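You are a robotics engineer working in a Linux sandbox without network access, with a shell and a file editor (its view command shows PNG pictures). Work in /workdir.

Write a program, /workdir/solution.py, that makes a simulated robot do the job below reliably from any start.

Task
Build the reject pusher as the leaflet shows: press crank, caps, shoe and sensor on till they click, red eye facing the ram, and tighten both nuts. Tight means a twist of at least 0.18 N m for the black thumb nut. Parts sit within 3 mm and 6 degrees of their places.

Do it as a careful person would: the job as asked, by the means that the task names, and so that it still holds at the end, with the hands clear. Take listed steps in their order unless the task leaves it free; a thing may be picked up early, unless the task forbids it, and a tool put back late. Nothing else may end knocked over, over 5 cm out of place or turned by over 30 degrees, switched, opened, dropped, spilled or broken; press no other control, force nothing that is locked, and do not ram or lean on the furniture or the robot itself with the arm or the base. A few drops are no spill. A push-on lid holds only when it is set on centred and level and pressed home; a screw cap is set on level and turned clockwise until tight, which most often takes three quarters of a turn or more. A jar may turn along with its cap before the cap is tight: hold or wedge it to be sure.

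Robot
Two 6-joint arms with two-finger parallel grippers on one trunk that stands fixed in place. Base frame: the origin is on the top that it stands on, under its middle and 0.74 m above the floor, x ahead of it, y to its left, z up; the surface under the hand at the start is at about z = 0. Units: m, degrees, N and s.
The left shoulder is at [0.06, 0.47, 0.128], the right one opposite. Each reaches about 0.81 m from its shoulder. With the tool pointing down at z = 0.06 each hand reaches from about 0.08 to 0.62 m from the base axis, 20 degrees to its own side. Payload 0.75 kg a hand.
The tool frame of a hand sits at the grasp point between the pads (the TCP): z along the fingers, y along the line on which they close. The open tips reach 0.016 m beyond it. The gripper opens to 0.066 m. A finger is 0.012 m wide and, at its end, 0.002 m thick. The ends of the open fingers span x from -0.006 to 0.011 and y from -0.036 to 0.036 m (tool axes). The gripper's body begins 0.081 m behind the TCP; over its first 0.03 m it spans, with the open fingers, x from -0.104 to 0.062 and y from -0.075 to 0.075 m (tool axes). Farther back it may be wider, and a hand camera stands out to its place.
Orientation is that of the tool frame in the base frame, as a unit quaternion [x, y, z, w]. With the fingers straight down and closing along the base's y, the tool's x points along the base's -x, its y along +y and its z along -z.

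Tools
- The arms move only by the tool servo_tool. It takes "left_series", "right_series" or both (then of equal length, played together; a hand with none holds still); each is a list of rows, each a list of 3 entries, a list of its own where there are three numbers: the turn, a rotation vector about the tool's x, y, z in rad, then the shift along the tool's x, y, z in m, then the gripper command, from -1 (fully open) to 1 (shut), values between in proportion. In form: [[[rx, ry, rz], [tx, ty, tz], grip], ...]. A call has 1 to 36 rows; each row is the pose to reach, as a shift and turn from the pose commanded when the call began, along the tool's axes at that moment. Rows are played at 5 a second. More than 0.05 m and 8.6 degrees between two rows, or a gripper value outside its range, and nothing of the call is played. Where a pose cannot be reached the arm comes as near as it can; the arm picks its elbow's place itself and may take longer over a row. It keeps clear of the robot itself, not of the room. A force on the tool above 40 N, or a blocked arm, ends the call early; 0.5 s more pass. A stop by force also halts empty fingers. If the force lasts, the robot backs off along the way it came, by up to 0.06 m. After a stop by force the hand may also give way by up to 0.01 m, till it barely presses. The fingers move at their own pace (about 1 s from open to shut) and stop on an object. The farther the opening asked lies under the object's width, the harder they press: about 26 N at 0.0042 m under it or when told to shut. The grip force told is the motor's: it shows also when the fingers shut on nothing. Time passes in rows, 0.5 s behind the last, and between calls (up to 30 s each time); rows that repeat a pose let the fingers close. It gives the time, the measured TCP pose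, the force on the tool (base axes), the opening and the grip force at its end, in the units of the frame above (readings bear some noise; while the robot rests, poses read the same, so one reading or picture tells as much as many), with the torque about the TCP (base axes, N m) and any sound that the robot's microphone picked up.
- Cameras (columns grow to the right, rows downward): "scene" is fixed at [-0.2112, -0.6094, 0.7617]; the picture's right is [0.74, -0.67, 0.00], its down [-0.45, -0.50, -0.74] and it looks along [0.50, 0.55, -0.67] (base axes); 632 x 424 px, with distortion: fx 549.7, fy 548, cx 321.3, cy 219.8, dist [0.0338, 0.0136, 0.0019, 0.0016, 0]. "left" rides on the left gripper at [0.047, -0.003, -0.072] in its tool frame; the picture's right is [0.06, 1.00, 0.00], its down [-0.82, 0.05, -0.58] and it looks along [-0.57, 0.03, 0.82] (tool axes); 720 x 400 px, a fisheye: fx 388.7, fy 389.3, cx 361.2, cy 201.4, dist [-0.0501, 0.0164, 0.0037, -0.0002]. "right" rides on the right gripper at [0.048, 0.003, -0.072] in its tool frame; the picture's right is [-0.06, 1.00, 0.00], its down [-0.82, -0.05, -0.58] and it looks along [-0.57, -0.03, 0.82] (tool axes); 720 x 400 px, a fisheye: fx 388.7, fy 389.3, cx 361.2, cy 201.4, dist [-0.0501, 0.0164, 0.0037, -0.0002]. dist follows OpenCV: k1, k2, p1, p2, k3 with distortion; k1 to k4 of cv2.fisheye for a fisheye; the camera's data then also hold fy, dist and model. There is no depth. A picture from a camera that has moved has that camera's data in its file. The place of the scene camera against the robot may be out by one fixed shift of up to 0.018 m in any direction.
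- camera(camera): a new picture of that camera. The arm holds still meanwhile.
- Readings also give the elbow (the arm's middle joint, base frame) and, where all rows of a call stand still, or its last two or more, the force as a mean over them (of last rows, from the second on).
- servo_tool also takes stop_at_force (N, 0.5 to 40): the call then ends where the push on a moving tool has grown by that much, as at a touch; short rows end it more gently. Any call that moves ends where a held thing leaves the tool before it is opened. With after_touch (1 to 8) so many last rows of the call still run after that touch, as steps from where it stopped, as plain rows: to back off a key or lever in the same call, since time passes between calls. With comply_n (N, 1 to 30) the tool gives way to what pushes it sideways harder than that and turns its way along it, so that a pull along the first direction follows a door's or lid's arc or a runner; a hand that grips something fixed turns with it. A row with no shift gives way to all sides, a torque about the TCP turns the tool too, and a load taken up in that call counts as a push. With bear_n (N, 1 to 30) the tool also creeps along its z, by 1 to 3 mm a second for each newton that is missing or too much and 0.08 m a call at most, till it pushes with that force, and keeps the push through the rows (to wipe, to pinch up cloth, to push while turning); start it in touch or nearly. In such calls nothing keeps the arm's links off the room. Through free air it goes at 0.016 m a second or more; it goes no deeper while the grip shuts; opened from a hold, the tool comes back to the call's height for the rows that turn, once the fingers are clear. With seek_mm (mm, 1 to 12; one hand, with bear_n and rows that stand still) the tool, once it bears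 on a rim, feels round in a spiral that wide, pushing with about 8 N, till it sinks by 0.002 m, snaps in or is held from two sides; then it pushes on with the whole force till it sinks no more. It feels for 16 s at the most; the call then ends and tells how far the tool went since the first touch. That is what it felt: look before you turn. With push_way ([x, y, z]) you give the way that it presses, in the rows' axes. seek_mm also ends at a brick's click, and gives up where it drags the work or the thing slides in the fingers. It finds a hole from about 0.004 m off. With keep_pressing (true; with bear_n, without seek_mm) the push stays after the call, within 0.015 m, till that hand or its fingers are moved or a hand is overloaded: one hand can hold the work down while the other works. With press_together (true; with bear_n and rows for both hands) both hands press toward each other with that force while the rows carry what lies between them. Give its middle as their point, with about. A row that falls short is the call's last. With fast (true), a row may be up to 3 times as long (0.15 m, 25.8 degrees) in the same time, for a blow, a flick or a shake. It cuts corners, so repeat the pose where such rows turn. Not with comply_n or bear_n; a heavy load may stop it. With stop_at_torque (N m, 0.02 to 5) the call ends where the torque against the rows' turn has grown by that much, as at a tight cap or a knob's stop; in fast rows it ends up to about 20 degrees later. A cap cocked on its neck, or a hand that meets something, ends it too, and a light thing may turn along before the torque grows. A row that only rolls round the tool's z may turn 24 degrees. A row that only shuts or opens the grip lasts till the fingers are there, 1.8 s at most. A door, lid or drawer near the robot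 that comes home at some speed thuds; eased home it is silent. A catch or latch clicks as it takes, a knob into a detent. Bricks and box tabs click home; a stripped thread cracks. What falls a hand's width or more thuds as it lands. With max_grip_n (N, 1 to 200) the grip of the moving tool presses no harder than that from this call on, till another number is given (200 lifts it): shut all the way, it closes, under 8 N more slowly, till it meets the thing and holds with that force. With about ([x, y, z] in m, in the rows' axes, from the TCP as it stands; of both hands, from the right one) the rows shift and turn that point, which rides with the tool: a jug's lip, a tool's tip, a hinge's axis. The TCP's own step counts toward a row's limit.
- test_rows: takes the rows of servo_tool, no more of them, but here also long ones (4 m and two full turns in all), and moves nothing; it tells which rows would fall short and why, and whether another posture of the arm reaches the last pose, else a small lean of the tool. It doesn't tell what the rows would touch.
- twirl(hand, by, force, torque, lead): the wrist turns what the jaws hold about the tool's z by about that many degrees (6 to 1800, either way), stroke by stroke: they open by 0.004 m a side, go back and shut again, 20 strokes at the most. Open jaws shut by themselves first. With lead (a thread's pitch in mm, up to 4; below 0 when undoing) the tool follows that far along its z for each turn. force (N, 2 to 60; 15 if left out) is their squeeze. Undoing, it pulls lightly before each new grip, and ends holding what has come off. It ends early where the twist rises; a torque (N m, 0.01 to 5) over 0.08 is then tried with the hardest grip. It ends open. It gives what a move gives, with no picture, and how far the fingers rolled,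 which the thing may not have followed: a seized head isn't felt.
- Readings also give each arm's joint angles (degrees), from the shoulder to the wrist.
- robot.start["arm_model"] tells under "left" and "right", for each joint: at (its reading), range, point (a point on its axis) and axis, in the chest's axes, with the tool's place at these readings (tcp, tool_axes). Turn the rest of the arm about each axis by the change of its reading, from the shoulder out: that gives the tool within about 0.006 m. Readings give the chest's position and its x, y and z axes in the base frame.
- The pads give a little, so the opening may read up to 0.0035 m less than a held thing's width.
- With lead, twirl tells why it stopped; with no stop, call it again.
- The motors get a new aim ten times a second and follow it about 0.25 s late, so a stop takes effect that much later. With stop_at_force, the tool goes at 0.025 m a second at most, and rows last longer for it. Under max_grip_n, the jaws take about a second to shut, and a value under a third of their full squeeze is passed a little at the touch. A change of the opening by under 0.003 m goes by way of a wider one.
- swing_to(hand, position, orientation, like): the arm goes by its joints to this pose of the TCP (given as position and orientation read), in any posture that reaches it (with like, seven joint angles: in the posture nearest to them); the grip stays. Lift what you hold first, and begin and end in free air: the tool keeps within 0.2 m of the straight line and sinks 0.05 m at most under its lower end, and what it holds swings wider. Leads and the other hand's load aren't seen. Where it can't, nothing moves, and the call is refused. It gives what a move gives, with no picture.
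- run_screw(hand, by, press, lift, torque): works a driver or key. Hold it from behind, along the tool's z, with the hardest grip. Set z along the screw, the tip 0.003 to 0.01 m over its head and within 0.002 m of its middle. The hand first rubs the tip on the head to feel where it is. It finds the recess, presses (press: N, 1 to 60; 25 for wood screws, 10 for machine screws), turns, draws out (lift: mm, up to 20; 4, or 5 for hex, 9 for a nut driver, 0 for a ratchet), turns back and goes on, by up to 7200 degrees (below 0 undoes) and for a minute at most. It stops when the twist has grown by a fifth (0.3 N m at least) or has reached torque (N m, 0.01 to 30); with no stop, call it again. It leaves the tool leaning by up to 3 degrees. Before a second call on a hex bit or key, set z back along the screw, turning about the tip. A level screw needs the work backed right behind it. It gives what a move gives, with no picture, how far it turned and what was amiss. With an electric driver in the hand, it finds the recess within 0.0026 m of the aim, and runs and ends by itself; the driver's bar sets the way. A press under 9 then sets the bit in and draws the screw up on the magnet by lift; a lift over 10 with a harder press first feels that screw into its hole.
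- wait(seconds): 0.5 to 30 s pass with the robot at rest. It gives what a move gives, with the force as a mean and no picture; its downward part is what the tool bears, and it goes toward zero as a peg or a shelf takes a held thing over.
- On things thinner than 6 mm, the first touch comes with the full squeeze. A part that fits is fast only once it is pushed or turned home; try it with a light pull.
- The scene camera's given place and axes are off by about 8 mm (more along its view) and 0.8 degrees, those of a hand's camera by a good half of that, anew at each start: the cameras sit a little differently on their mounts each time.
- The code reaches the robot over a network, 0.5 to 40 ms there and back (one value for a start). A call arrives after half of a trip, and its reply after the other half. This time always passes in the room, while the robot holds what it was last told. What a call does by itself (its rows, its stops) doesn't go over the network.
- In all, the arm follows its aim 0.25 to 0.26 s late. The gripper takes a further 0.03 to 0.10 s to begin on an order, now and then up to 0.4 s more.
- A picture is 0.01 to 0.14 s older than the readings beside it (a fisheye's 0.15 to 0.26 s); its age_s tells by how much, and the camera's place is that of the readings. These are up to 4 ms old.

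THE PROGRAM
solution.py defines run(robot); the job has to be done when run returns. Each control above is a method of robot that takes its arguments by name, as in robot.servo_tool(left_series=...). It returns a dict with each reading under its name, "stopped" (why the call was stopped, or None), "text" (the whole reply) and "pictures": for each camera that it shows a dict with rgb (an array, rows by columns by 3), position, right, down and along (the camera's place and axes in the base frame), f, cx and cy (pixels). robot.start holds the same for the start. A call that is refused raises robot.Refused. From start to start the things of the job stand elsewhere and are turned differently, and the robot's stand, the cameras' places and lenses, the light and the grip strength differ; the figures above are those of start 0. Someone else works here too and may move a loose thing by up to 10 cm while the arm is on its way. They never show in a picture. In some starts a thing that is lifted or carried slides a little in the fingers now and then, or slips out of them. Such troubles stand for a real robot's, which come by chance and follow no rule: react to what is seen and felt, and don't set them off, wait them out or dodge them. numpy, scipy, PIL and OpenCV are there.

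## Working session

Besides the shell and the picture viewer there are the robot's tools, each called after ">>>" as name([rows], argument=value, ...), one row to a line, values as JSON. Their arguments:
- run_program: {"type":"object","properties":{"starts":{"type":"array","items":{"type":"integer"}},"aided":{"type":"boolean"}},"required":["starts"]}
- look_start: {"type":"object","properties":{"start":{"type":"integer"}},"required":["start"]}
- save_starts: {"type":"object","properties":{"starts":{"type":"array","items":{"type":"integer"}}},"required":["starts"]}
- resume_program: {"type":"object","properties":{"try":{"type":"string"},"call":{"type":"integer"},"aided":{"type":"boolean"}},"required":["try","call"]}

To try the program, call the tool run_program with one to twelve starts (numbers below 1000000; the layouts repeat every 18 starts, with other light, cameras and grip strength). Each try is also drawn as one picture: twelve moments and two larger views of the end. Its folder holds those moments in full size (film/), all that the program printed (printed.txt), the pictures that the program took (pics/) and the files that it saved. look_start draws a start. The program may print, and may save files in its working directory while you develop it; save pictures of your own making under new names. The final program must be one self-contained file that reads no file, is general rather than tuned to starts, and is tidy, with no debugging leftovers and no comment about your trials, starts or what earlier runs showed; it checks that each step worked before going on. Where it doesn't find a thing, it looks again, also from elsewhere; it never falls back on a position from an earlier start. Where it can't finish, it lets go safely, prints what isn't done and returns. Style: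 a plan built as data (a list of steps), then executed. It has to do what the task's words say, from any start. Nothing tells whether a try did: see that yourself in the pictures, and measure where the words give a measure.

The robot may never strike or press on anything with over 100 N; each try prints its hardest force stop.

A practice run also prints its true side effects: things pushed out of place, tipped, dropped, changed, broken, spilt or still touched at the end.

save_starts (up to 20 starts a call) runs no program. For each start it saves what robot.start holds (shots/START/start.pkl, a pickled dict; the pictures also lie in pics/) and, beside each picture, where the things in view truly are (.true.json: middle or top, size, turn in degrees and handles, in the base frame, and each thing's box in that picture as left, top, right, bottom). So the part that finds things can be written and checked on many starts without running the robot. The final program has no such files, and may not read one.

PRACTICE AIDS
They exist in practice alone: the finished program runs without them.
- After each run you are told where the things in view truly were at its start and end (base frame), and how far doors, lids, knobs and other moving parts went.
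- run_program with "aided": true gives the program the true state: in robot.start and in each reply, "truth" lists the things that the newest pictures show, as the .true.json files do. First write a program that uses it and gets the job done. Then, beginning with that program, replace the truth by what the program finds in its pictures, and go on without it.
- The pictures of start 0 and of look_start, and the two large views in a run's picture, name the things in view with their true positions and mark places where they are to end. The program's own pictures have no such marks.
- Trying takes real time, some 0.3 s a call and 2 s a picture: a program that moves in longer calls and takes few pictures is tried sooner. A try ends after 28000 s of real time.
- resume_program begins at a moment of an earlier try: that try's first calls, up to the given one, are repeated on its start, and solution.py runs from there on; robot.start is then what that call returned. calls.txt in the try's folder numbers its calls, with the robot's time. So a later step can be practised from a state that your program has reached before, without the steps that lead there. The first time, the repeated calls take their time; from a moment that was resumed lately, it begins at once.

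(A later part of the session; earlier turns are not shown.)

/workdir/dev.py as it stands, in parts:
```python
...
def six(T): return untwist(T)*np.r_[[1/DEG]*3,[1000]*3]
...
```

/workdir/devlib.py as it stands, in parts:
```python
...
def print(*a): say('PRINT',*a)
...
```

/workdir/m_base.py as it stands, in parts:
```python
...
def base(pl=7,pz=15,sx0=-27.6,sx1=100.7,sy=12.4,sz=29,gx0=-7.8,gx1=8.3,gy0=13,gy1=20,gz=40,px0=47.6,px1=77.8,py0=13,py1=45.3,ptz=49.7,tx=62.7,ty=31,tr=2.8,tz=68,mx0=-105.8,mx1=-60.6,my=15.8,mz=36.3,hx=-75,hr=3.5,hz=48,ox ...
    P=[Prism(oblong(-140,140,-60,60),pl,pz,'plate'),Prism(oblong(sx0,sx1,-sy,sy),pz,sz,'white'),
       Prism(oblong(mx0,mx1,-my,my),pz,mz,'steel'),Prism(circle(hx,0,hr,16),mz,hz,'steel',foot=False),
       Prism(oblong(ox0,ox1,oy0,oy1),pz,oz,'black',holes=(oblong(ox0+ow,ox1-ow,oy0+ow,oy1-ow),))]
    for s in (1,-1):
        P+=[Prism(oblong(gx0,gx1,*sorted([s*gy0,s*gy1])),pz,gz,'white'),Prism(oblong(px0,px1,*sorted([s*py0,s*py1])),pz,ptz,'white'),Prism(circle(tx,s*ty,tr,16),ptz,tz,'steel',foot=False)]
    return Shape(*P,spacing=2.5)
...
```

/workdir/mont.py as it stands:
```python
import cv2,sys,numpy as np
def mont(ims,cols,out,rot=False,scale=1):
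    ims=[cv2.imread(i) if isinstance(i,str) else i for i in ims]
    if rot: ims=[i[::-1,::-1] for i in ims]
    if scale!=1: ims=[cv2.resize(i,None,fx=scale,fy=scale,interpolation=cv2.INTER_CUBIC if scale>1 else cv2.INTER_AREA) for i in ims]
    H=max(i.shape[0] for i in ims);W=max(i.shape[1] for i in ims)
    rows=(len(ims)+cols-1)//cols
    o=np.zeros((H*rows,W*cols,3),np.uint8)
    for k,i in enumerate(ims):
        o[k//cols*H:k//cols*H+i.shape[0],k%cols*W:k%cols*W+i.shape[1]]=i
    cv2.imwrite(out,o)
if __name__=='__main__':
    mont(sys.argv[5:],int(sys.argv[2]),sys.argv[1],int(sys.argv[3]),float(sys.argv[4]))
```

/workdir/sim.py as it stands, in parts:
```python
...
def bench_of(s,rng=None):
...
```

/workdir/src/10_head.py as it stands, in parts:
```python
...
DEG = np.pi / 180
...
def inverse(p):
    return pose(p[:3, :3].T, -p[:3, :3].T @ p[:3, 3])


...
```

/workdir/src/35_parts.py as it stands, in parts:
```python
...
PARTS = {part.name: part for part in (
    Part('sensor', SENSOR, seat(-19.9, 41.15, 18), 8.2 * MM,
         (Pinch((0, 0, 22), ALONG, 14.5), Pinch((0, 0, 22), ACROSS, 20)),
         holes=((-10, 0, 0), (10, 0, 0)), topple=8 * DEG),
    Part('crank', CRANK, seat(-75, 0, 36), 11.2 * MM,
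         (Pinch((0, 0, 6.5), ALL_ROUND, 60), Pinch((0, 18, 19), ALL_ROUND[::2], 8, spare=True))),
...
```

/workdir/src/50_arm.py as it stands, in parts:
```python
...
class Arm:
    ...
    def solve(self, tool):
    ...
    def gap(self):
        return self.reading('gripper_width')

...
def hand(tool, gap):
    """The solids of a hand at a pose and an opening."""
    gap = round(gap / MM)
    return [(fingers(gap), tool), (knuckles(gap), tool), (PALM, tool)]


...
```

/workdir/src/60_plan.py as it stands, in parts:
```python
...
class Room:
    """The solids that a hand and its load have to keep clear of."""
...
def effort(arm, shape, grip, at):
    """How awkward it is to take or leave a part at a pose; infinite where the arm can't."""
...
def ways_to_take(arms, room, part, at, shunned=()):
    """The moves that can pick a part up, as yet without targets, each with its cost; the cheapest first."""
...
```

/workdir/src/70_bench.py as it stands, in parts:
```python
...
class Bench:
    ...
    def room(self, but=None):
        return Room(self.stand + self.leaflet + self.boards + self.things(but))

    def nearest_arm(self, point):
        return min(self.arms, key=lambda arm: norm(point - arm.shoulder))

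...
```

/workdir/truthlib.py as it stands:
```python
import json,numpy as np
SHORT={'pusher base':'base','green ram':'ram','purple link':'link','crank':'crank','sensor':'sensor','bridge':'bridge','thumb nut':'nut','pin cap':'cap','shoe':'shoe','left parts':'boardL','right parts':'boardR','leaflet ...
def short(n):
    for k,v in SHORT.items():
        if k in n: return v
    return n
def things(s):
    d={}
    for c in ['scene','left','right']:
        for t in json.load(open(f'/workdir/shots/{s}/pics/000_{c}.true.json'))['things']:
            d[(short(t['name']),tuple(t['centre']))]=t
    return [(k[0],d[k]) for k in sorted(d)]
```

```bash
cd /workdir && python - <<'E'
from sim import *
import dev
for s,nm in((12,'bridge'),(9,'bridge'),(9,'sensor'),(6,'crank cap')):
    b=bench_of(s); part=PARTS[nm]; goal=(b.base@part.seat)[:3,3]; item=min((i for i in b.loose if i.shape is part.shape),key=lambda i:norm(i.at[:3,3]-goal)); room=b.room(item)
    print(s,nm,six(item.at),'base',six(b.base))
    for a in b.arms:
      for g in part.grips:
        e=effort(a,part.shape,g,item.at)
        if g.lean<20*DEG and g.cost==0 and a is b.nearest_arm(item.at[:3,3]):
            T=item.at@g.at; out=[]
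            for k,(shape,at) in enumerate(hand(T,g.width+.01)):
                for sh,into,_ in room.solids:
                    d=Room([(sh,inverse(into))]).gap(shape,at)
                    if d<(.0006,.004,.008)[k]: out.append((k,next((k for k,v in vars(dev).items() if v is sh),'leaflet'),round(d*1000)))
            print('  ',a.side,round(g.lean/DEG),round(g.width*1000),round(e,1),(a.solve(T)/DEG).round(),out[:4])
    print([(round(c,1),round(m.grip.lean/DEG),m.grip.spare) for c,m in ways_to_take(b.arms,room,part,item.at)][:8])
E
```

```text
12 bridge [  -0.   -0.  -88.  170. -375.    0.] base [  0.   0.  28. 224.  31.   0.]
   right 0 30 inf [ 40. -24. 158.  -0.  46.  38.] [(0, 'ARM_FOOT', -6), (2, 'ARM_FOOT', -1)]
   right 15 30 inf [ 58. -33. 165. -19.  41.  69.] [(0, 'ARM_FOOT', -9), (1, 'ARM_FOOT', -10), (2, 'ARM_FOOT', -23)]
   right 15 30 1.1 [ 30. -12. 151.   8.  55.  22.] [(0, 'ARM_FOOT', -3)]
   right 0 30 inf [  42.  -25.  159.   -0.   47. -140.] [(0, 'ARM_FOOT', -8), (1, 'ARM_FOOT', 3), (2, 'ARM_FOOT', -18)]
   right 15 30 inf [  31.  -14.  151.    9.   56. -157.] [(0, 'ARM_FOOT', -5), (2, 'ARM_FOOT', -2)]
   right 15 30 inf [  61.  -34.  166.  -19.   42. -107.] [(0, 'ARM_FOOT', -10), (1, 'ARM_FOOT', -16), (2, 'ARM_FOOT', -30)]
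[(np.float64(3.5), 30, False), (np.float64(4.7), 37, True)]
9 bridge [   7.83   -1.03    1.89  171.08 -337.32    7.05] base [  0.   0.  34. 236.  34.   0.]
   right 0 30 inf [ 45. -25. 157.   7.  42. -52.] [(2, 'ARM_FOOT', 3)]
   right 15 30 inf [ 26. -29. 163.  33.  40. -91.] [(2, 'ARM_FOOT', -15)]
   right 15 30 inf [ 57. -15. 150.  -7.  51. -31.] []
   right 0 30 inf [ 43. -26. 158.   8.  42. 125.] [(2, 'ARM_FOOT', -7)]
   right 15 30 inf [ 56. -16. 151.  -7.  51. 148.] [(2, 'ARM_FOOT', 0)]
   right 15 30 inf [ 23. -29. 164.  33.  40.  86.] [(1, 'ARM_FOOT', 1), (2, 'ARM_FOOT', -20)]
[(np.float64(1.0), 15, True), (np.float64(1.2), 30, False), (np.float64(1.3), 15, True), (np.float64(1.3), 30, True), (np.float64(1.4), 30, False), (np.float64(1.6), 30, True), (np.float64(1.6), 30, False), (np.float64(1.6), 30, True)]
9 sensor [   0.     -0.   -112.84  179.    392.      8.05] base [  0.   0.  34. 236.  34.   0.]
   left 0 14 inf [-35. -30. 156.   0.  54.  78.] [(0, 'ARM_FOOT', 0), (2, 'ARM_FOOT', -10)]
   left 15 14 inf [-12. -29. 157. -18.  56. 111.] [(0, 'ARM_FOOT', -1), (2, 'ARM_FOOT', -11)]
   left 15 14 inf [-54. -24. 154.  15.  59.  50.] [(0, 'ARM_FOOT', 0), (2, 'ARM_FOOT', -4)]
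   left 0 14 inf [-32. -31. 156.   0.  54. -99.] [(0, 'ARM_FOOT', 0), (2, 'ARM_FOOT', -10)]
   left 15 14 inf [ -52.  -25.  154.   15.   59. -128.] [(0, 'ARM_FOOT', 0), (2, 'ARM_FOOT', -7)]
   left 15 14 inf [-10. -29. 157. -18.  56. -67.] [(0, 'ARM_FOOT', -1), (2, 'ARM_FOOT', -11)]
[(np.float64(2.0), 30, False), (np.float64(2.5), 30, False), (np.float64(2.7), 37, True), (np.float64(3.2), 37, True), (np.float64(4.6), 45, True), (np.float64(6.1), 53, True), (np.float64(6.9), 53, True)]
6 crank cap [   0.     0.   105.5  326.  -329.     8.6] base [  0.   0. -90. 303.  38.   0.]
   right 0 18 0.0 [ 29.   3. 128.   0.  49. -77.] []
   right 15 18 0.4 [  18.    3.  130.   20.   48. -101.] []
   right 15 18 0.4 [ 38.   7. 125. -17.  55. -57.] []
   right 0 18 0.0 [ 29.   3. 128.   0.  49. -92.] []
   right 15 18 0.4 [  18.    5.  127.   19.   53. -114.] []
   right 15 18 0.4 [ 39.   5. 128. -19.  51. -69.] []
   right 0 18 0.1 [  29.    3.  128.    0.   49. -107.] []
   right 15 18 0.4 [  19.    7.  124.   16.   57. -126.] []
   right 15 18 0.4 [ 39.   2. 131. -21.  47. -82.] []
   right 0 18 0.1 [  28.    3.  129.    0.   49. -122.] []
   right 15 18 0.4 [  20.    9.  122.   13.   60. -138.] []
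   right 15 18 0.4 [ 38.  -0. 134. -21.  42. -97.] []
   right 0 18 0.1 [  28.    3.  129.    0.   49. -137.] []
   right 15 18 0.5 [  22.   10.  120.   10.   63. -149.] []
   right 15 18 0.4 [  37.   -2.  137.  -19.   37. -114.] []
   right 0 18 0.1 [  28.    2.  129.    0.   49. -152.] []
   right 15 18 0.6 [  24.   11.  118.    7.   65. -160.] []
   right 15 18 0.5 [  34.   -4.  139.  -15.   33. -135.] []
   right 0 18 0.6 [  28.    2.  129.    0.   49. -167.] []
   right 15 18 inf [  26.   12.  117.    3.   66. -171.] []
   right 15 18 0.7 [  31.   -5.  140.   -8.   31. -158.] []
   right 0 18 inf [ 28.   2. 129.   0.  49. 177.] []
   right 15 18 inf [ 28.  12. 117.  -1.  66. 178.] []
   right 15 18 inf [ 27.  -5. 141.   2.  30. 175.] []
   right 0 18 0.3 [ 28.   2. 129.   0.  49. 162.] []
   right 15 18 0.9 [ 30.  11. 118.  -4.  65. 167.] []
   right 15 18 0.5 [ 24.  -5. 140.  11.  31. 150.] []
   right 0 18 0.1 [ 28.   3. 129.   0.  49. 147.] []
   right 15 18 0.5 [ 33.  11. 119.  -8.  64. 156.] []
   right 15 18 0.5 [ 21.  -3. 138.  17.  35. 127.] []
   right 0 18 0.1 [ 27.   3. 129.   0.  49. 132.] []
   right 15 18 0.5 [ 34.  10. 121. -11.  62. 145.] []
   right 15 18 0.4 [ 19.  -2. 136.  20.  39. 108.] []
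   right 0 18 0.1 [ 27.   3. 128.   0.  49. 117.] []
   right 15 18 0.4 [ 36.   8. 123. -14.  59. 134.] []
   right 15 18 0.4 [ 17.   1. 133.  21.  44.  92.] []
   right 0 18 0.0 [ 27.   3. 128.   0.  49. 102.] []
   right 15 18 0.4 [ 37.   6. 125. -17.  55. 122.] []
   right 15 18 0.4 [ 17.   3. 130.  20.  48.  78.] []
   right 0 18 0.0 [ 27.   3. 128.   0.  49.  87.] []
   right 15 18 0.4 [ 38.   4. 128. -19.  51. 110.] []
   right 15 18 0.4 [ 17.   5. 127.  18.  53.  65.] []
   right 0 18 0.0 [ 27.   3. 128.   0.  49.  72.] []
   right 15 18 0.4 [ 38.   2. 131. -21.  47.  96.] []
   right 15 18 0.4 [ 18.   8. 124.  16.  57.  53.] []
   right 0 18 0.0 [ 27.   3. 128.   0.  49.  57.] []
   right 15 18 0.4 [ 37.   0. 134. -21.  42.  81.] []
   right 15 18 0.4 [ 20.   9. 121.  13.  60.  41.] []
   right 0 18 0.0 [ 27.   3. 128.   0.  49.  42.] []
   right 15 18 0.4 [ 35.  -2. 136. -19.  38.  64.] []
   right 15 18 0.4 [ 21.  11. 119.  10.  63.  30.] []
   right 0 18 0.0 [ 28.   3. 127.   0.  49.  27.] []
   right 15 18 0.4 [ 33.  -3. 138. -15.  34.  44.] []
   right 15 18 0.4 [ 24.  12. 117.   6.  65.  20.] []
   right 0 18 0.0 [ 28.   4. 127.   0.  49.  12.] []
   right 15 18 0.4 [ 30.  -4. 139.  -7.  31.  21.] []
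   right 15 18 0.4 [ 26.  13. 116.   3.  66.   9.] []
   right 0 18 0.0 [ 28.   4. 127.   0.  49.  -3.] []
   right 15 18 0.4 [ 27.  -4. 139.   2.  30.  -4.] []
   right 15 18 0.4 [ 28.  13. 116.  -1.  66.  -2.] []
   right 0 18 0.0 [ 28.   3. 127.   0.  49. -17.] []
   right 15 18 0.4 [ 24.  -4. 138.  10.  32. -29.] []
   right 15 18 0.4 [ 31.  13. 116.  -4.  66. -13.] []
   right 0 18 0.0 [ 28.   3. 128.   0.  49. -32.] []
   right 15 18 0.4 [ 22.  -3. 137.  16.  35. -51.] []
   right 15 18 0.4 [ 33.  12. 118.  -8.  64. -23.] []
   right 0 18 0.0 [ 28.   3. 128.   0.  49. -47.] []
   right 15 18 0.4 [ 20.  -1. 135.  20.  39. -70.] []
   right 15 18 0.4 [ 35.  11. 120. -11.  62. -34.] []
   right 0 18 0.0 [ 29.   3. 128.   0.  49. -62.] []
   right 15 18 0.4 [ 19.   1. 133.  21.  44. -87.] []
   right 15 18 0.4 [ 37.   9. 122. -14.  59. -45.] []
[(np.float64(0.0), 0, False), (np.float64(0.0), 0, False), (np.float64(0.0), 0, False), (np.float64(0.0), 0, False), (np.float64(0.0), 0, False), (np.float64(0.0), 0, False), (np.float64(0.0), 0, False), (np.float64(0.0), 0, False)]
```

```bash
cd /workdir && ls && wc -l src/*.py && cat mk.sh && cat src/10_head.py src/20_shapes.py src/30_models.py
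```

```text
__pycache__
base_poses.pkl
comp.py
dbg.py
dev.py
dev0.py
devlib.py
dims.py
drift.py
ed.py
exp1.py
exp2.py
exp3.py
exp4.py
exp5.py
exp6.py
held.py
idt.py
kin0.py
lg.sh
lib0.py
m_base.py
m_fing.py
m_kin.py
m_parts.py
m_parts2.py
mk.sh
mo.py
mont.py
pics
rec.py
rel.py
runs
shots
show_truth.py
sim.py
solution.py
src
src_v020
start0
stock.py
surv.py
t.py
t2.py
truthlib.py
v
   99 src/10_head.py
  129 src/20_shapes.py
   94 src/30_models.py
   84 src/35_parts.py
  269 src/40_view.py
  155 src/45_find.py
  232 src/50_arm.py
  210 src/60_plan.py
  193 src/70_bench.py
  204 src/80_work.py
  110 src/90_plan.py
 1779 total
#!/bin/bash
# mk.sh [state.pkl] : dev build
cd /workdir; cat src/*.py devlib.py > solution.py
[ -n "$1" ] && python -c "print('RESUME=%r'%open('$1','rb').read().hex())" >> solution.py
[ -n "$EXTRA" ] && echo "$EXTRA" >> solution.py
python -m py_compile solution.py && date
"""Builds the reject pusher as its leaflet shows.

The hand cameras find the base and the parts by fitting edge models of them. Each part is
picked up (stood up or passed to the other hand first where need be), lined up with its seat
by sight, pressed or screwed home, and checked. PLAN, near the end, lists the steps.
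Lengths are in metres and angles in radians, except in the drawings of the parts (mm).
"""
import re
from collections import Counter
from dataclasses import dataclass, field, replace
from functools import cache, cached_property, lru_cache
from itertools import combinations, pairwise, product

import cv2
import numpy as np
from numpy.linalg import norm
from scipy.linalg import block_diag
from scipy.optimize import least_squares
from scipy.spatial.transform import Rotation

MM = 0.001
DEG = np.pi / 180
X, Y, Z = np.eye(3)


class Setback(Exception):
    """A step went wrong, and may be tried again."""


class Lost(Setback):
    """Something is not where it was last seen, so the table has to be looked over anew."""


# ---------------------------------------------------------------- poses (4 x 4 matrices)

def pose(axes=np.eye(3), origin=(0, 0, 0)):
    result = np.eye(4)
    result[:3, :3], result[:3, 3] = axes, origin
    return result


def shift(vector):
    return pose(origin=vector)


def turn(vector):
    return pose(cv2.Rodrigues(np.asarray(vector, float))[0])


def inverse(p):
    return pose(p[:3, :3].T, -p[:3, :3].T @ p[:3, 3])


def carry(p, points):
    return np.asarray(points) @ p[:3, :3].T + p[:3, 3]


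def twist(six):
    """The pose of a rotation vector followed by a position."""
    return shift(six[3:]) @ turn(six[:3])


def untwist(p):
    return np.r_[Rotation.from_matrix(p[:3, :3]).as_rotvec(), p[:3, 3]]


def unit(v):
    return v / (norm(v, axis=-1, keepdims=True) + 1e-12)


def turned(p, vector, about=None):
    """p turned about one of the outer frame's directions, through its origin or a given point."""
    about = p[:3, 3] if about is None else about
    return shift(about) @ turn(vector) @ shift(-about) @ p


def swing(a, b):
    """The shortest rotation vector that takes direction a to direction b."""
    axis = np.cross(a, b)
    return unit(axis) * np.arctan2(norm(axis), np.dot(a, b))


def between(a, b):
    """The angle between two directions."""
    return norm(swing(a, b)) if np.dot(unit(a), unit(b)) > -0.999 else np.pi


def heading(v):
    return np.arctan2(v[1], v[0])


def wrap(angle):
    return (angle + np.pi) % (2 * np.pi) - np.pi


def ramp(value, zero, one):
    return np.clip((value - zero) / (one - zero), 0, 1)


# ---------------------------------------------------------------- edge models

def circle(x, y, radius, corners=32):
    angles = np.arange(corners) * 2 * np.pi / corners
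    return np.c_[x + radius * np.cos(angles), y + radius * np.sin(angles)]


def oblong(x0, x1, y0, y1):
    (x0, x1), (y0, y1) = sorted([x0, x1]), sorted([y0, y1])
    return np.array([[x0, y0], [x1, y0], [x1, y1], [x0, y1]], float)


def ring(outline, height):
    return np.c_[outline, np.full(len(outline), height)]


@dataclass
class Prism:
    """An anticlockwise outline raised from one height to another (mm)."""
    outline: np.ndarray
    low: float
    high: float
    paint: str
    holes: tuple = ()
    top: np.ndarray = None  # the upper outline, where it tapers
    pieces: tuple = ()      # its convex pieces, where the outline is not convex
    bevel: float = 0.0      # the radius to which its square edges are rounded
    foot: bool = True       # whether its lower rim shows as an edge
    crown: bool = True      # whether its upper rim does

    def moved(self, at):
        """The same prism at an upright pose."""
        def move(outline):
            return outline @ at[:2, :2].T + at[:2, 3] / MM

        return replace(self, outline=move(self.outline), low=self.low + at[2, 3] / MM, high=self.high + at[2, 3] / MM,
                       holes=tuple(map(move, self.holes)), pieces=tuple(map(move, self.pieces)),
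                       top=None if self.top is None else move(self.top))

    def walls(self, outline, stride=1):
        """The lower and the upper corners, and the normal of the wall that follows each."""
        lower = ring(outline, self.low)[::stride]
        upper = ring(outline if self.top is None else self.top, self.high)[::stride]
        return lower, upper, unit(np.cross(np.roll(lower, -1, 0) - lower, upper - lower))

    def edges(self, spacing):
        """Rows of point, direction, the normals of both faces, and whether the edge is rounded."""
        rows = []

        def add(a, b, first, second, rounded=False):
            count = max(1, int(norm(b - a) / spacing + 0.43))
            for share in (np.arange(count) + 0.5) / count:
                rows.append(np.r_[(a + share * (b - a)) * MM, unit(b - a), first, second, rounded])

        lower, upper, normals = self.walls(self.outline)
        for k in range(len(lower)):
            add(lower[k], upper[k], normals[k - 1], normals[k], len(lower) > 8)
            if self.crown:
                add(upper[k - 1], upper[k], normals[k - 1], Z)
            if self.foot:
                add(lower[k - 1], lower[k], normals[k - 1], -Z)
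        for hole in self.holes:
            lower, upper = ring(hole, self.low), ring(hole, self.high)
            for k in range(len(hole)):
                if self.crown:
                    add(upper[k - 1], upper[k], Z, Z)
                if self.foot:
                    add(lower[k], lower[k - 1], -Z, -Z)
        return np.array(rows)

    def hulls(self):
        """Each convex piece as planes (normal, distance)."""
        for piece in self.pieces or [self.outline]:
            lower, _, normals = self.walls(piece, max(1, len(piece) // 16))
            walls = np.c_[normals, np.sum(lower * normals, 1) * MM]
            yield np.vstack([walls, [0, 0, 1, self.high * MM], [0, 0, -1, -self.low * MM]])


@dataclass
class Mark:
    """A round patch unlike the face around it, which tells how a part lies (mm)."""
    centre: tuple
    normal: np.ndarray
    radii: tuple  # of a circle on the patch and of one around it


class Shape:
    """A rigid thing made of prisms. Its rests are the directions in it that may point up."""

    def __init__(self, *prisms, spacing=2.0, marks=(), rests=(Z,)):
        self.prisms, self.marks, self.rests = prisms, marks, rests
        self.paint = prisms[0].paint
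        rows = [prism.edges(spacing) for prism in prisms]
        self.paints = np.concatenate([[p.paint] * len(r) for p, r in zip(prisms, rows)])
        self.owners = np.concatenate([[k] * len(r) for k, r in enumerate(rows)])
        rows = np.vstack(rows)
        self.points, self.ways, self.first, self.second = np.split(rows[:, :12], 4, 1)
        self.rounded = rows[:, 12] > 0
        self.rims = np.all(self.first == self.second, 1)
        square = np.abs(np.sum(self.first * self.second, 1)) < 0.1
        self.bevels = np.array([prism.bevel * MM for prism in prisms])[self.owners] * square
        hulls = [hull for prism in prisms for hull in prism.hulls()]
        self.planes = np.vstack(hulls)
        self.starts = np.cumsum([0] + [len(hull) for hull in hulls[:-1]])
        self.least, self.most = self.points.min(0), self.points.max(0)
        self.middle = (self.least + self.most) / 2
        self.radius = norm(self.points - self.middle, axis=1).max()

    def laid(self, up, yaw, foot):
        """Its pose with that direction up and its middle over a point at the height of its foot."""
        at = turn(Z * yaw) @ turn(swing(up + 1e-9 * X, Z))
        return shift(foot - np.r_[carry(at, self.middle)[:2], carry(at, self.points)[:, 2].min()]) @ at

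    def hides(self, eye, points):
        """Which points lie behind the shape as seen from the eye (all in its own frame)."""
        rays = points - eye
        room = self.planes[:, 3] - 0.1 * MM - self.planes[:, :3] @ eye
        rate = rays @ self.planes[:, :3].T + 1e-12
        at = room / rate
        enter = np.maximum.reduceat(np.where(rate < 0, at, 0), self.starts, 1)
        leave = np.minimum.reduceat(np.where(rate > 0, at, np.inf), self.starts, 1)
        return np.any((enter < leave) & (enter < 1), 1)

    def gap(self, points):
        """About how far the points lie outside the shape (in its own frame)."""
        outside = points @ self.planes[:, :3].T - self.planes[:, 3]
        return np.maximum.reduceat(outside, self.starts, 1).min(1)


# ---------------------------------------------------------------- drawings (mm)

def dee(x, radius, flat):
    return np.maximum(circle(x, 0, radius, 16), [-np.inf, -flat])


def pin(x, y, low, high):
    """A bright pin, whose lower half mirrors what it stands on."""
    outline = circle(x, y, 3.8, 24)
    return (Prism(outline, low, low + 7, 'mirror', foot=False, crown=False),
            Prism(outline, low + 7, high, 'grey', foot=False, bevel=0.7))


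def cheek(x0, x1, y0, y1, high):
    """A white block beside the ram, with a lead-in on its inner side."""
    outline = oblong(x0, x1, y0, y1)
    return (Prism(outline, 14, high - 2.5, 'white', crown=False),
            Prism(outline, high - 2.5, high, 'white', top=oblong(x0, x1, y0 + np.sign(y0) * 1.8, y1), foot=False))


BASE = Shape(
    Prism(oblong(-140, 140, -60, 60), 3.5, 14, 'plate', bevel=1),
    Prism(oblong(-27.6, 100.25, -12.35, 12.35), 14, 27.9, 'white'),
    Prism(oblong(-105.95, -60.15, -16, 16), 14, 35.2, 'steel', bevel=1.5),
    Prism(dee(-75, 3.85, 2.7), 35.2, 47.2, 'steel', foot=False),
    Prism(oblong(-33.2, -6.55, 30.9, 51.4), 14, 26.25, 'black', holes=(oblong(-30.2, -9.55, 33.9, 48.4),)),
    *[prism for side in (-1, 1) for prism in (
        *cheek(-7.85, 8.25, 12.7 * side, 20.1 * side, 39.1),
        *cheek(47.3, 77.45, 12.7 * side, 45.15 * side, 48.6),
        Prism(circle(62.45, 31.05 * side, 2.9, 16), 48.6, 66.7, 'steel', foot=False))],
    spacing=2.5)
ANY_TILT = [X * np.sin(tilt) + Z * np.cos(tilt) for tilt in np.linspace(0, np.pi, 7)]
SENSOR = Shape(Prism(oblong(-10, 10, -7, 7), 0, 31.9, 'blue', bevel=1),
               spacing=1, rests=(Z, X, -X, Y, -Y, -Z),
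               marks=(Mark((5, 0, 32.6), Z, (0.7, 3.6)), Mark((0, -7.5, 22), -Y, (2, 7))))
CRANK = Shape(Prism(circle(0, 0, 30, 128), 0, 12, 'pink', holes=(dee(0, 4.1, 2.6),)),
              *pin(0, 18, 12, 28),
              spacing=1.5, rests=(Z, -Y, unit(0.3 * Y - Z)), marks=(Mark((0, 18, 23), Z, (2, 9)),))
RAM = Shape(Prism(oblong(-67, 67, -12.05, 12.05), 0, 19.8, 'green', bevel=1.1),
            *pin(-55, 0, 20, 36),
            Prism(oblong(49.1, 59.1, -5, 5), 19.8, 35.9, 'green', bevel=1, foot=False),
            spacing=1.2, rests=(Z, Y, -Y), marks=(Mark((-55, 0, 30), Z, (2, 9)),))
BRIDGE = Shape(Prism(oblong(-15.05, 15.05, -45, 45), 0, 10, 'white', bevel=0.5,
                     holes=(circle(0, -31, 3.5), circle(0, 31, 3.5))),
               spacing=1.2, rests=(Z, X), marks=(Mark((0, -31, 10), Z, (1.5, 7)), Mark((0, 31, 10), Z, (1.5, 7))))
NUT = Shape(Prism(circle(0, 0, 12.9, 12), 5.1, 15.2, 'black', holes=(circle(0, 0, 3.1, 12),)),
            Prism(circle(0, 0, 7.3, 12), 0, 5.1, 'steel', holes=(circle(0, 0, 3.1, 12),), crown=False),
            spacing=1, rests=ANY_TILT, marks=(Mark((0, 0, 0), -Z, (5.2, 10)),))
LINK = Shape(Prism(oblong(-50, 50, -9, 9), 0, 8, 'purple', bevel=0.5,
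                   holes=(circle(-40, 0, 4.5), circle(40, 0, 4.5))),
             spacing=1.2, rests=(Z, Y))
CAP = Shape(Prism(circle(0, 0, 8.8, 48), 0, 12.1, 'yellow', holes=(circle(0, 0, 4.1, 24),), crown=False),
            Prism(circle(0, 0, 8.8, 48), 11.8, 12.8, 'yellow', bevel=0.9, foot=False),
            spacing=1, rests=ANY_TILT, marks=(Mark((0, 0, 0), -Z, (2, 6.5)),))
SHOE_OUTLINE = np.array([(-19, -26), (19, -26), (19, -21), (4.15, 0), (19, 21), (19, 26), (-19, 26)])
SHOE = Shape(Prism(SHOE_OUTLINE, 0, 20, 'pink', holes=(oblong(-12.25, -1.75, -5.25, 5.25),),
                   pieces=(SHOE_OUTLINE[:4], SHOE_OUTLINE[3:], oblong(-19, 4.15, -26, 26))),
             spacing=1.2, rests=(Z, X, -X, Y))
BOARD = Shape(Prism(oblong(-105, 105, -85, 85), 0, 8, 'wood', foot=False), spacing=5)
MOTOR = Shape(Prism(oblong(-138, -105, -12.5, 12.5), 14, 38, 'steel'), spacing=4)
MAST = Shape(Prism(circle(0, 0, 52, 16), 0, 45, 'steel'), Prism(circle(0, 0, 42, 16), 45, 110, 'black'),
             Prism(circle(0, 0, 25, 16), 110, 400, 'blue'), spacing=15)
ARM_FOOT = Shape(Prism(circle(0, 0, 134, 8), 0, 29, 'black').moved(turn(Z * 22.5 * DEG)),
                 Prism(circle(0, 0, 94, 16), 29, 120, 'black'), Prism(circle(0, 0, 76, 16), 120, 160, 'black'),
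                 spacing=10)


def leaflet(width):
    sides = -width / 2, width / 2
    return Shape(Prism(oblong(-3, 193, *sides), 0, 270, 'white', top=oblong(122, 145, *sides)), spacing=10)


@cache
def fingers(gap):
    """The tapering ends of both fingers in the tool frame, at an opening in mm."""
    return Shape(*[Prism(oblong(-18.2, 17.7, side * (gap / 2 + 4.65), side * (gap / 2 + 23)), -30.8, 15.8, 'black',
                         top=oblong(-1.3, 8.7, side * gap / 2, side * (gap / 2 + 1.6)), foot=False)
                   for side in (-1, 1)], spacing=1.5)


@cache
def knuckles(gap):
    return Shape(*[Prism(oblong(-wide, wide, side * (gap / 2 + 4.65), side * (gap / 2 + 24)), low, high, 'black',
                         top=oblong(-slim, slim, side * (gap / 2 + 4.65), side * (gap / 2 + 24)))
                   for side in (-1, 1) for wide, slim, low, high in ((27, 20, -40, -30.8), (27, 27, -81, -40))],
                 spacing=6)


PALM = Shape(Prism(oblong(-27, 27, -75, 75), -111, -81, 'black'),
             Prism(oblong(27, 62, -12, 12), -90, -72, 'black', top=oblong(27, 52, -12, 12)),
             Prism(oblong(-108, -27, -28, 28), -140, -83, 'black', top=oblong(-100, -27, -28, 28)),
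             Prism(circle(0, 0, 62, 8), -250, -125, 'black'), spacing=12)
```

```bash
cd /workdir && cat src/35_parts.py src/50_arm.py
```

```text
# ---------------------------------------------------------------- the parts and their seats

PAD = np.array([3.5, 0, 12]) * MM  # the point of the tool that takes hold, near the fingertips
ALL_ROUND = range(0, 360, 15)
LEANS = [0] + [side * lean for lean in (15, 30, 37, 45, 53, 60, 75, 90) for side in (-1, 1)]


@dataclass
class Pinch:
    """A place to take a part: a point (mm), the headings of the hand (degrees) and the width (mm)."""
    point: tuple
    headings: tuple
    width: float
    spare: bool = False  # good only for moving the part to a better spot


@dataclass
class Grip:
    at: np.ndarray  # the tool in the part's frame
    width: float
    lean: float
    spare: bool
    cost: float


@dataclass(eq=False)
class Part:
    name: str
    shape: Shape
    seat: np.ndarray              # its pose on the base when mounted
    entry: float                  # how far above the seat it first meets its pins or walls
    pinches: tuple
    twins: tuple = (0,)           # the turns (degrees) that leave it the same
    holes: tuple = ((0, 0, 0),)   # its points that have to be lined up (mm)
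    turns: bool = False           # whether it is held on its axis, to be turned
    topple: float = 20 * DEG      # the tilt from which it safely settles when let go
    play: float = 2.7 * MM        # how far from its seat it may end

    @cached_property
    def grips(self):
        pad = PAD * [not self.turns, 1, 1]
        return [Grip(shift(np.array(pinch.point) * MM + Z * rise * MM) @ turn(Z * way * DEG) @ turn(Y * lean * DEG)
                     @ DOWN @ shift(-(PAD if lean else pad)), pinch.width * MM, abs(lean) * DEG,
                     pinch.spare or abs(lean) > (0 if self.turns else 30), 0.3 * rise + 0.25 * rank)
                for rank, pinch in enumerate(self.pinches)
                for way, lean, rise in product(pinch.headings, LEANS, (0, 2.5))]


def seat(x, y, z, yaw=0.0):
    return shift(np.array([x, y, z]) * MM) @ turn(Z * yaw * DEG)


ALONG, ACROSS = (0, 180), (90, 270)
PARTS = {part.name: part for part in (
    Part('sensor', SENSOR, seat(-19.9, 41.15, 18), 8.2 * MM,
         (Pinch((0, 0, 22), ALONG, 14.5), Pinch((0, 0, 22), ACROSS, 20)),
         holes=((-10, 0, 0), (10, 0, 0)), topple=8 * DEG),
    Part('crank', CRANK, seat(-75, 0, 36), 11.2 * MM,
         (Pinch((0, 0, 6.5), ALL_ROUND, 60), Pinch((0, 18, 19), ALL_ROUND[::2], 8, spare=True))),
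    Part('ram', RAM, seat(57.95, 0, 28), 20.5 * MM,
         (Pinch((-30, 0, 10), ALONG, 24), Pinch((0, 0, 10), ALONG, 24, spare=True),
          Pinch((35, 0, 10), ALONG, 24, spare=True), Pinch((54.1, 0, 29), ACROSS, 10, spare=True),
          Pinch((-55, 0, 29), ACROSS, 8, spare=True)), holes=((-55, 0, 0), (10, 0, 0)), play=1.5 * MM),
    Part('bridge', BRIDGE, seat(62.45, 0, 48.5), 18.1 * MM,
         (Pinch((0, 0, 6.5), ACROSS, 30), Pinch((0, -25, 6.5), ACROSS, 30, spare=True),
          Pinch((0, 25, 6.5), ACROSS, 30, spare=True)), ALONG, ((0, -31, 0), (0, 31, 0))),
    *[Part(name, NUT, seat(62.45, y, 58.4), 8.2 * MM, (Pinch((0, 0, 9), ALL_ROUND, 25.5),), ALL_ROUND[::2],
           turns=True, topple=15 * DEG)
      for name, y in (('first nut', 31.05), ('second nut', -31.05))],
    Part('link', LINK, seat(-36.03, 9, 48, -13), 16 * MM,
         (Pinch((0, 0, 5), ALONG, 18),), ALONG, ((-40, 0, 0), (40, 0, 0))),
    *[Part(name, CAP, seat(x, y, 56.5), 7.5 * MM, (Pinch((0, 0, 7), ALL_ROUND, 18),), ALL_ROUND)
      for name, x, y in (('crank cap', -75, 18), ('ram cap', 2.95, 0))],
    Part('shoe', SHOE, seat(119.05, 0, 48), 16 * MM,
         (Pinch((-7, 0, 11), ALONG, 52), Pinch((-5.5, 0, 11), ACROSS, 27, spare=True)), holes=((-7, 0, 0),)))}


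@cache
def built(names):
    """The base with these parts on it, as one shape."""
    return Shape(*BASE.prisms, *[prism.moved(PARTS[name].seat) for name in names for prism in PARTS[name].shape.prisms],
                 spacing=2.5)


# ---------------------------------------------------------------- the arms

OPEN = 0.066
DOWN = pose(np.diag([-1.0, 1, -1]))
ELBOW, FOREARM, WRIST = np.array([0.05955, 0, 0.3]), 0.3, 0.1997
JOINT_AXES = (Z, Y, Y, Z, Y, Z)
JOINT_LINKS = (0 * Z, ELBOW, FOREARM * Z, 0 * Z, 0 * Z, WRIST * Z)
JOINT_RANGES = np.array([[-150, -18, 22, -80, 12, -168], [150, 64, 152, 80, 121, 168]]) * DEG
STIFFNESS = np.array([160, 250, 320, 50, 100, 15])              # N m per radian
SLACK = np.array([0.15, 0.35, 0.48, 0.11, 0.25, 0.17]) * DEG    # how far friction holds a joint back
SAG = np.array([0, 0, 0.42, 0, 0, 0]) * DEG                     # how far weight pulls it
SHOULDER_SLACK, SHOULDER_SAG = 1.7 * DEG, 2.8 * DEG             # more of both for each metre of reach


class Arm:
    """One arm. Its poses are true ones: the readings, mended by the joint offsets found by sight."""

    def __init__(self, robot, side):
        self.robot, self.side = robot, side
        self.sign = 1 if side == 'left' else -1
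        self.shoulder = np.array([0.06, 0.47 * self.sign, 0.128])
        self.mount = pose(Rotation.from_euler('ZYZ', [176.56 * self.sign, 35.09, -90.03], True).as_matrix(),
                          [0.0475, -0.0028 * self.sign, -0.07205])
        self.offsets = np.zeros(6)
        self.slack, self.sag = SLACK.copy(), SAG.copy()
        self.grip = -1.0
        self.gains = np.ones(3)
        self.home = shift([0.34, 0.39 * self.sign, 0.25]) @ DOWN
        self.load = None  # the shape that the hand holds, and its pose in the tool frame
        self.clicked = False
        self.note(robot.start)
        self.command = self.joints

    def note(self, reply):
        self.reply = reply
        for sound in re.findall('snap|click|pop', reply['text'].partition('heard:')[2]):
            self.clicked = sound != 'pop'
        self.joints = self.solve(pose(Rotation.from_quat(self.reading('orientation')).as_matrix(),
                                      self.reading('position')))
        return reply

    def reading(self, name):
        return self.reply[f'{self.side}_{name}']

    def find_camera(self):
        """Learns the camera's colour cast, and its place from where it shows the fingers."""
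        view = View(self.picture(), self.mount)
        colours = view.rgb[(view.rgb.min(2) > 40) & (view.rgb.max(2) < 240)]
        self.gains = 1 / np.median(colours / colours.mean(1, keepdims=True), 0)
        guesses = [shift(self.mount[:3, 2] * depth * MM) for depth in range(-15, 16, 3)]
        found = hunt(fingers(round(self.gap / MM)), guesses, view, 45, leeway(0.35, 4), belief=pose())
        if found.score < 0.5:
            raise Setback(f'the {self.side} camera does not show the fingers clearly')
        self.mount = inverse(found.at) @ self.mount

    def frames(self, joints):
        """Each joint's frame, and last that of the tool."""
        frames = [shift(self.shoulder)]
        for axis, link, angle in zip(JOINT_AXES, JOINT_LINKS, joints):
            frames.append(frames[-1] @ turn(axis * angle) @ shift(link))
        return frames

    def forward(self, joints):
        return self.frames(joints)[-1]

    def solve(self, tool):
        wrist = tool[:3, 3] - tool[:3, 2] * WRIST - self.shoulder
        upper, kink = norm(ELBOW), np.arctan2(ELBOW[0], ELBOW[2])
        bend = np.arccos(np.clip((wrist @ wrist - upper ** 2 - FOREARM ** 2) / (2 * upper * FOREARM), -1, 1))
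        lean = (np.arctan2(norm(wrist[:2]), wrist[2])
                - np.arctan2(FOREARM * np.sin(bend), upper + FOREARM * np.cos(bend)))
        hand = turn(-Y * (lean + bend)) @ turn(-Z * heading(wrist)) @ tool
        return np.array([heading(wrist), lean - kink, bend + kink, heading(hand[:2, 2]),
                         np.arccos(np.clip(hand[2, 2], -1, 1)), np.arctan2(hand[2, 1], -hand[2, 0])])

    def nearest(self, tool):
        """The allowed joint angles that come nearest to a pose."""
        return np.clip(self.solve(tool), *JOINT_RANGES)

    def strain(self, tool):
        """How awkward a pose is for the arm; infinite where it is out of reach."""
        joints = self.solve(tool)
        spare = np.minimum(joints - JOINT_RANGES[0], JOINT_RANGES[1] - joints)
        return np.inf if spare.min() < 0 else np.sum(ramp(spare, 15 * DEG, 0) ** 2) + 0.03 * joints[5] ** 2

    def rates(self):
        """How the tool turns and shifts with each joint (6 x 6)."""
        *frames, tool = self.frames(self.joints + self.offsets)
        axes = np.array([frame[:3, :3] @ axis for frame, axis in zip(frames, JOINT_AXES)])
        return np.c_[axes, np.cross(axes, tool[:3, 3] - np.array(frames)[:, :3, 3])].T

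    @property
    def tool(self):
        return self.forward(self.joints + self.offsets)

    def reset(self, tool):
        """Swings to a pose in free air, which leaves no doubt about what is commanded."""
        self.command = self.solve(tool) - self.offsets
        aim = self.forward(self.command)
        self.note(self.robot.swing_to(hand=self.side, position=aim[:3, 3].tolist(),
                                      orientation=Rotation.from_matrix(aim[:3, :3]).as_quat().tolist(),
                                      like=self.reading('joint angles')))

    def lead(self, joints, ways):
        """How far the command has to be ahead of joints that move these ways (-1 to 1 each)."""
        lead = ways * self.slack - self.sag
        reach = norm((self.frames(joints)[3][:3, 3] - self.shoulder)[:2])
        lead[1] += (ways[1] * SHOULDER_SLACK - SHOULDER_SAG) * reach
        return lead

    def send(self, rows, **options):
        """Plays rows, each a turn and a shift."""
        rows = [[row[:3], row[3:], self.grip] for row in np.round(rows, 7).tolist()]
        reply = self.note(self.robot.servo_tool(**{f'{self.side}_series': rows}, **options))
        if reply['stopped'] or 'out of reach' in reply['text']:
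            self.command = self.joints
            raise Setback(reply['stopped'] or f'the {self.side} arm fell short')

    def play(self, commands, **options):
        """Sends commanded joint angles as rows."""
        steps = [self.command]
        for command in commands:
            change = untwist(inverse(self.forward(steps[-1])) @ self.forward(command))
            count = int(max(norm(change[:3]) / (8 * DEG), norm(change[3:]) / 0.046)) + 1
            steps += list(np.linspace(steps[-1], command, count + 1)[1:])
        for first in range(1, len(steps), 36):
            back, batch = inverse(self.forward(self.command)), steps[first:first + 36]
            self.send([untwist(back @ self.forward(step)) for step in batch], **options)
            self.command = batch[-1]

    def roll(self, by, **options):
        """Turns the last joint alone; clockwise as seen from above where the angle is positive."""
        angles = np.linspace(0, by, int(abs(by) / (22 * DEG)) + 2)
        self.send([[0, 0, angle, 0, 0, 0] for angle in [*angles[1:], by]], **options)
        self.command = self.command + by * np.eye(6)[5]

    def follow(self, path, free=True):
        """Moves through true joint angles. In free air, learns from where the joints come to rest."""
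        before = self.joints
        ways, commands = np.zeros(6), []
        for joints in np.array(path) - self.offsets:
            ways = np.clip(ways + (joints - before) / (0.1 * SLACK), -1, 1)
            commands.append(joints + self.lead(joints, ways))
            before = joints
        self.play(commands + commands[-1:] * 2)
        if free:
            if 'leant on' in self.reply['text']:
                raise Setback(f'the {self.side} arm touched something')
            short = np.clip(before - self.joints, -0.5 * DEG, 0.5 * DEG) * (np.abs(ways) > 0.9)
            self.sag -= 0.12 * short
            self.slack = np.clip(self.slack + 0.08 * ways * short, 0.3 * SLACK, 2 * SLACK)

    def line(self, start, goal, pace):
        """Joint angles along a straight line that starts and ends gently."""
        change = untwist(inverse(start) @ goal)
        count = int(1.5 * max(norm(change[:3]) / (6 * DEG), norm(change[3:]) / pace)) + 1
        return [self.nearest(start @ twist(change * share)) for share in eased(count)]

    def glide(self, goal, pace=0.012, free=True):
        self.follow(self.line(self.tool, goal, pace), free)

    def settle(self, goal, within, points=(PAD,)):
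        """Moves to a pose and mends it till these points of the tool are about that near their places.

        Each move ends a little off by chance, so less is asked each time. Tells whether it got there.
        """
        for count in range(9):
            miss = norm((carry(goal, points) - carry(self.tool, points)) * [1, 1, 0.6], axis=1).max()
            askew = norm(untwist(inverse(goal) @ self.tool)[:3])
            if max(miss / within, askew / DEG) < 1 + 0.2 * count:
                return True
            if count > 1 and miss > 5 * MM:
                break
            self.glide(goal)
        return False

    def lower(self, goal):
        """Goes down toward a pose till something clicks, in steps so short that it only rests on what it meets."""
        self.clicked, stalls = False, 0
        while stalls < 2 and not self.clicked and (height := self.tool[2, 3]) > goal[2, 3] + 0.6 * MM:
            self.glide(shift(Z * max(height - goal[2, 3] - 3 * MM, 0)) @ goal, 2 * MM, free=False)
            stalls = stalls + 1 if height - self.tool[2, 3] < 1 * MM else 0

    def push(self, force):
        """Bears straight down with about that force on what the tool already touches."""
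        rates = self.rates()
        ways = np.clip(np.linalg.solve(rates, np.r_[0 * Z, -Z]) * 5, -1, 1) * (force > 0)
        full = self.joints + self.lead(self.joints, ways) + rates[3:].T @ (-force * Z) / STIFFNESS
        self.play(list(np.linspace(self.command, full, 4)[1:]) + [full] * 2)

    @property
    def gap(self):
        return self.reading('gripper_width')

    def set_fingers(self, gap):
        self.grip = float(np.clip(1 - 2 * gap / OPEN, -1, 1))
        self.play([self.command] * 2)

    def sweep(self, stops):
        """Joint angles from each set to the next, starting and ending gently."""
        path = []
        for start, goal in pairwise(stops):
            change = untwist(inverse(self.forward(start)) @ self.forward(goal))
            rows = max(norm(change[3:]) / 0.04, norm(change[:3]) / (8 * DEG), np.abs(goal - start).max() / (12 * DEG))
            path += [start + (goal - start) * share for share in eased(int(1.5 * rows + 0.99))]
        return path or stops[-1:]

    @property
    def carried(self):
        """The load as a list of solids."""
        return [(self.load[0], self.tool @ self.load[1])] if self.load else []

    def picture(self):
        return self.robot.camera(camera=self.side)['pictures'][self.side]

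    def look(self):
        view = View(self.picture(), self.tool @ self.mount, self.gains)
        view.block(hand(self.tool, self.gap)[:2])
        return view


def hand(tool, gap):
    """The solids of a hand at a pose and an opening."""
    gap = round(gap / MM)
    return [(fingers(gap), tool), (knuckles(gap), tool), (PALM, tool)]


def eased(count):
    shares = np.arange(1, count + 1) / count
    return shares * shares * (3 - 2 * shares)
```

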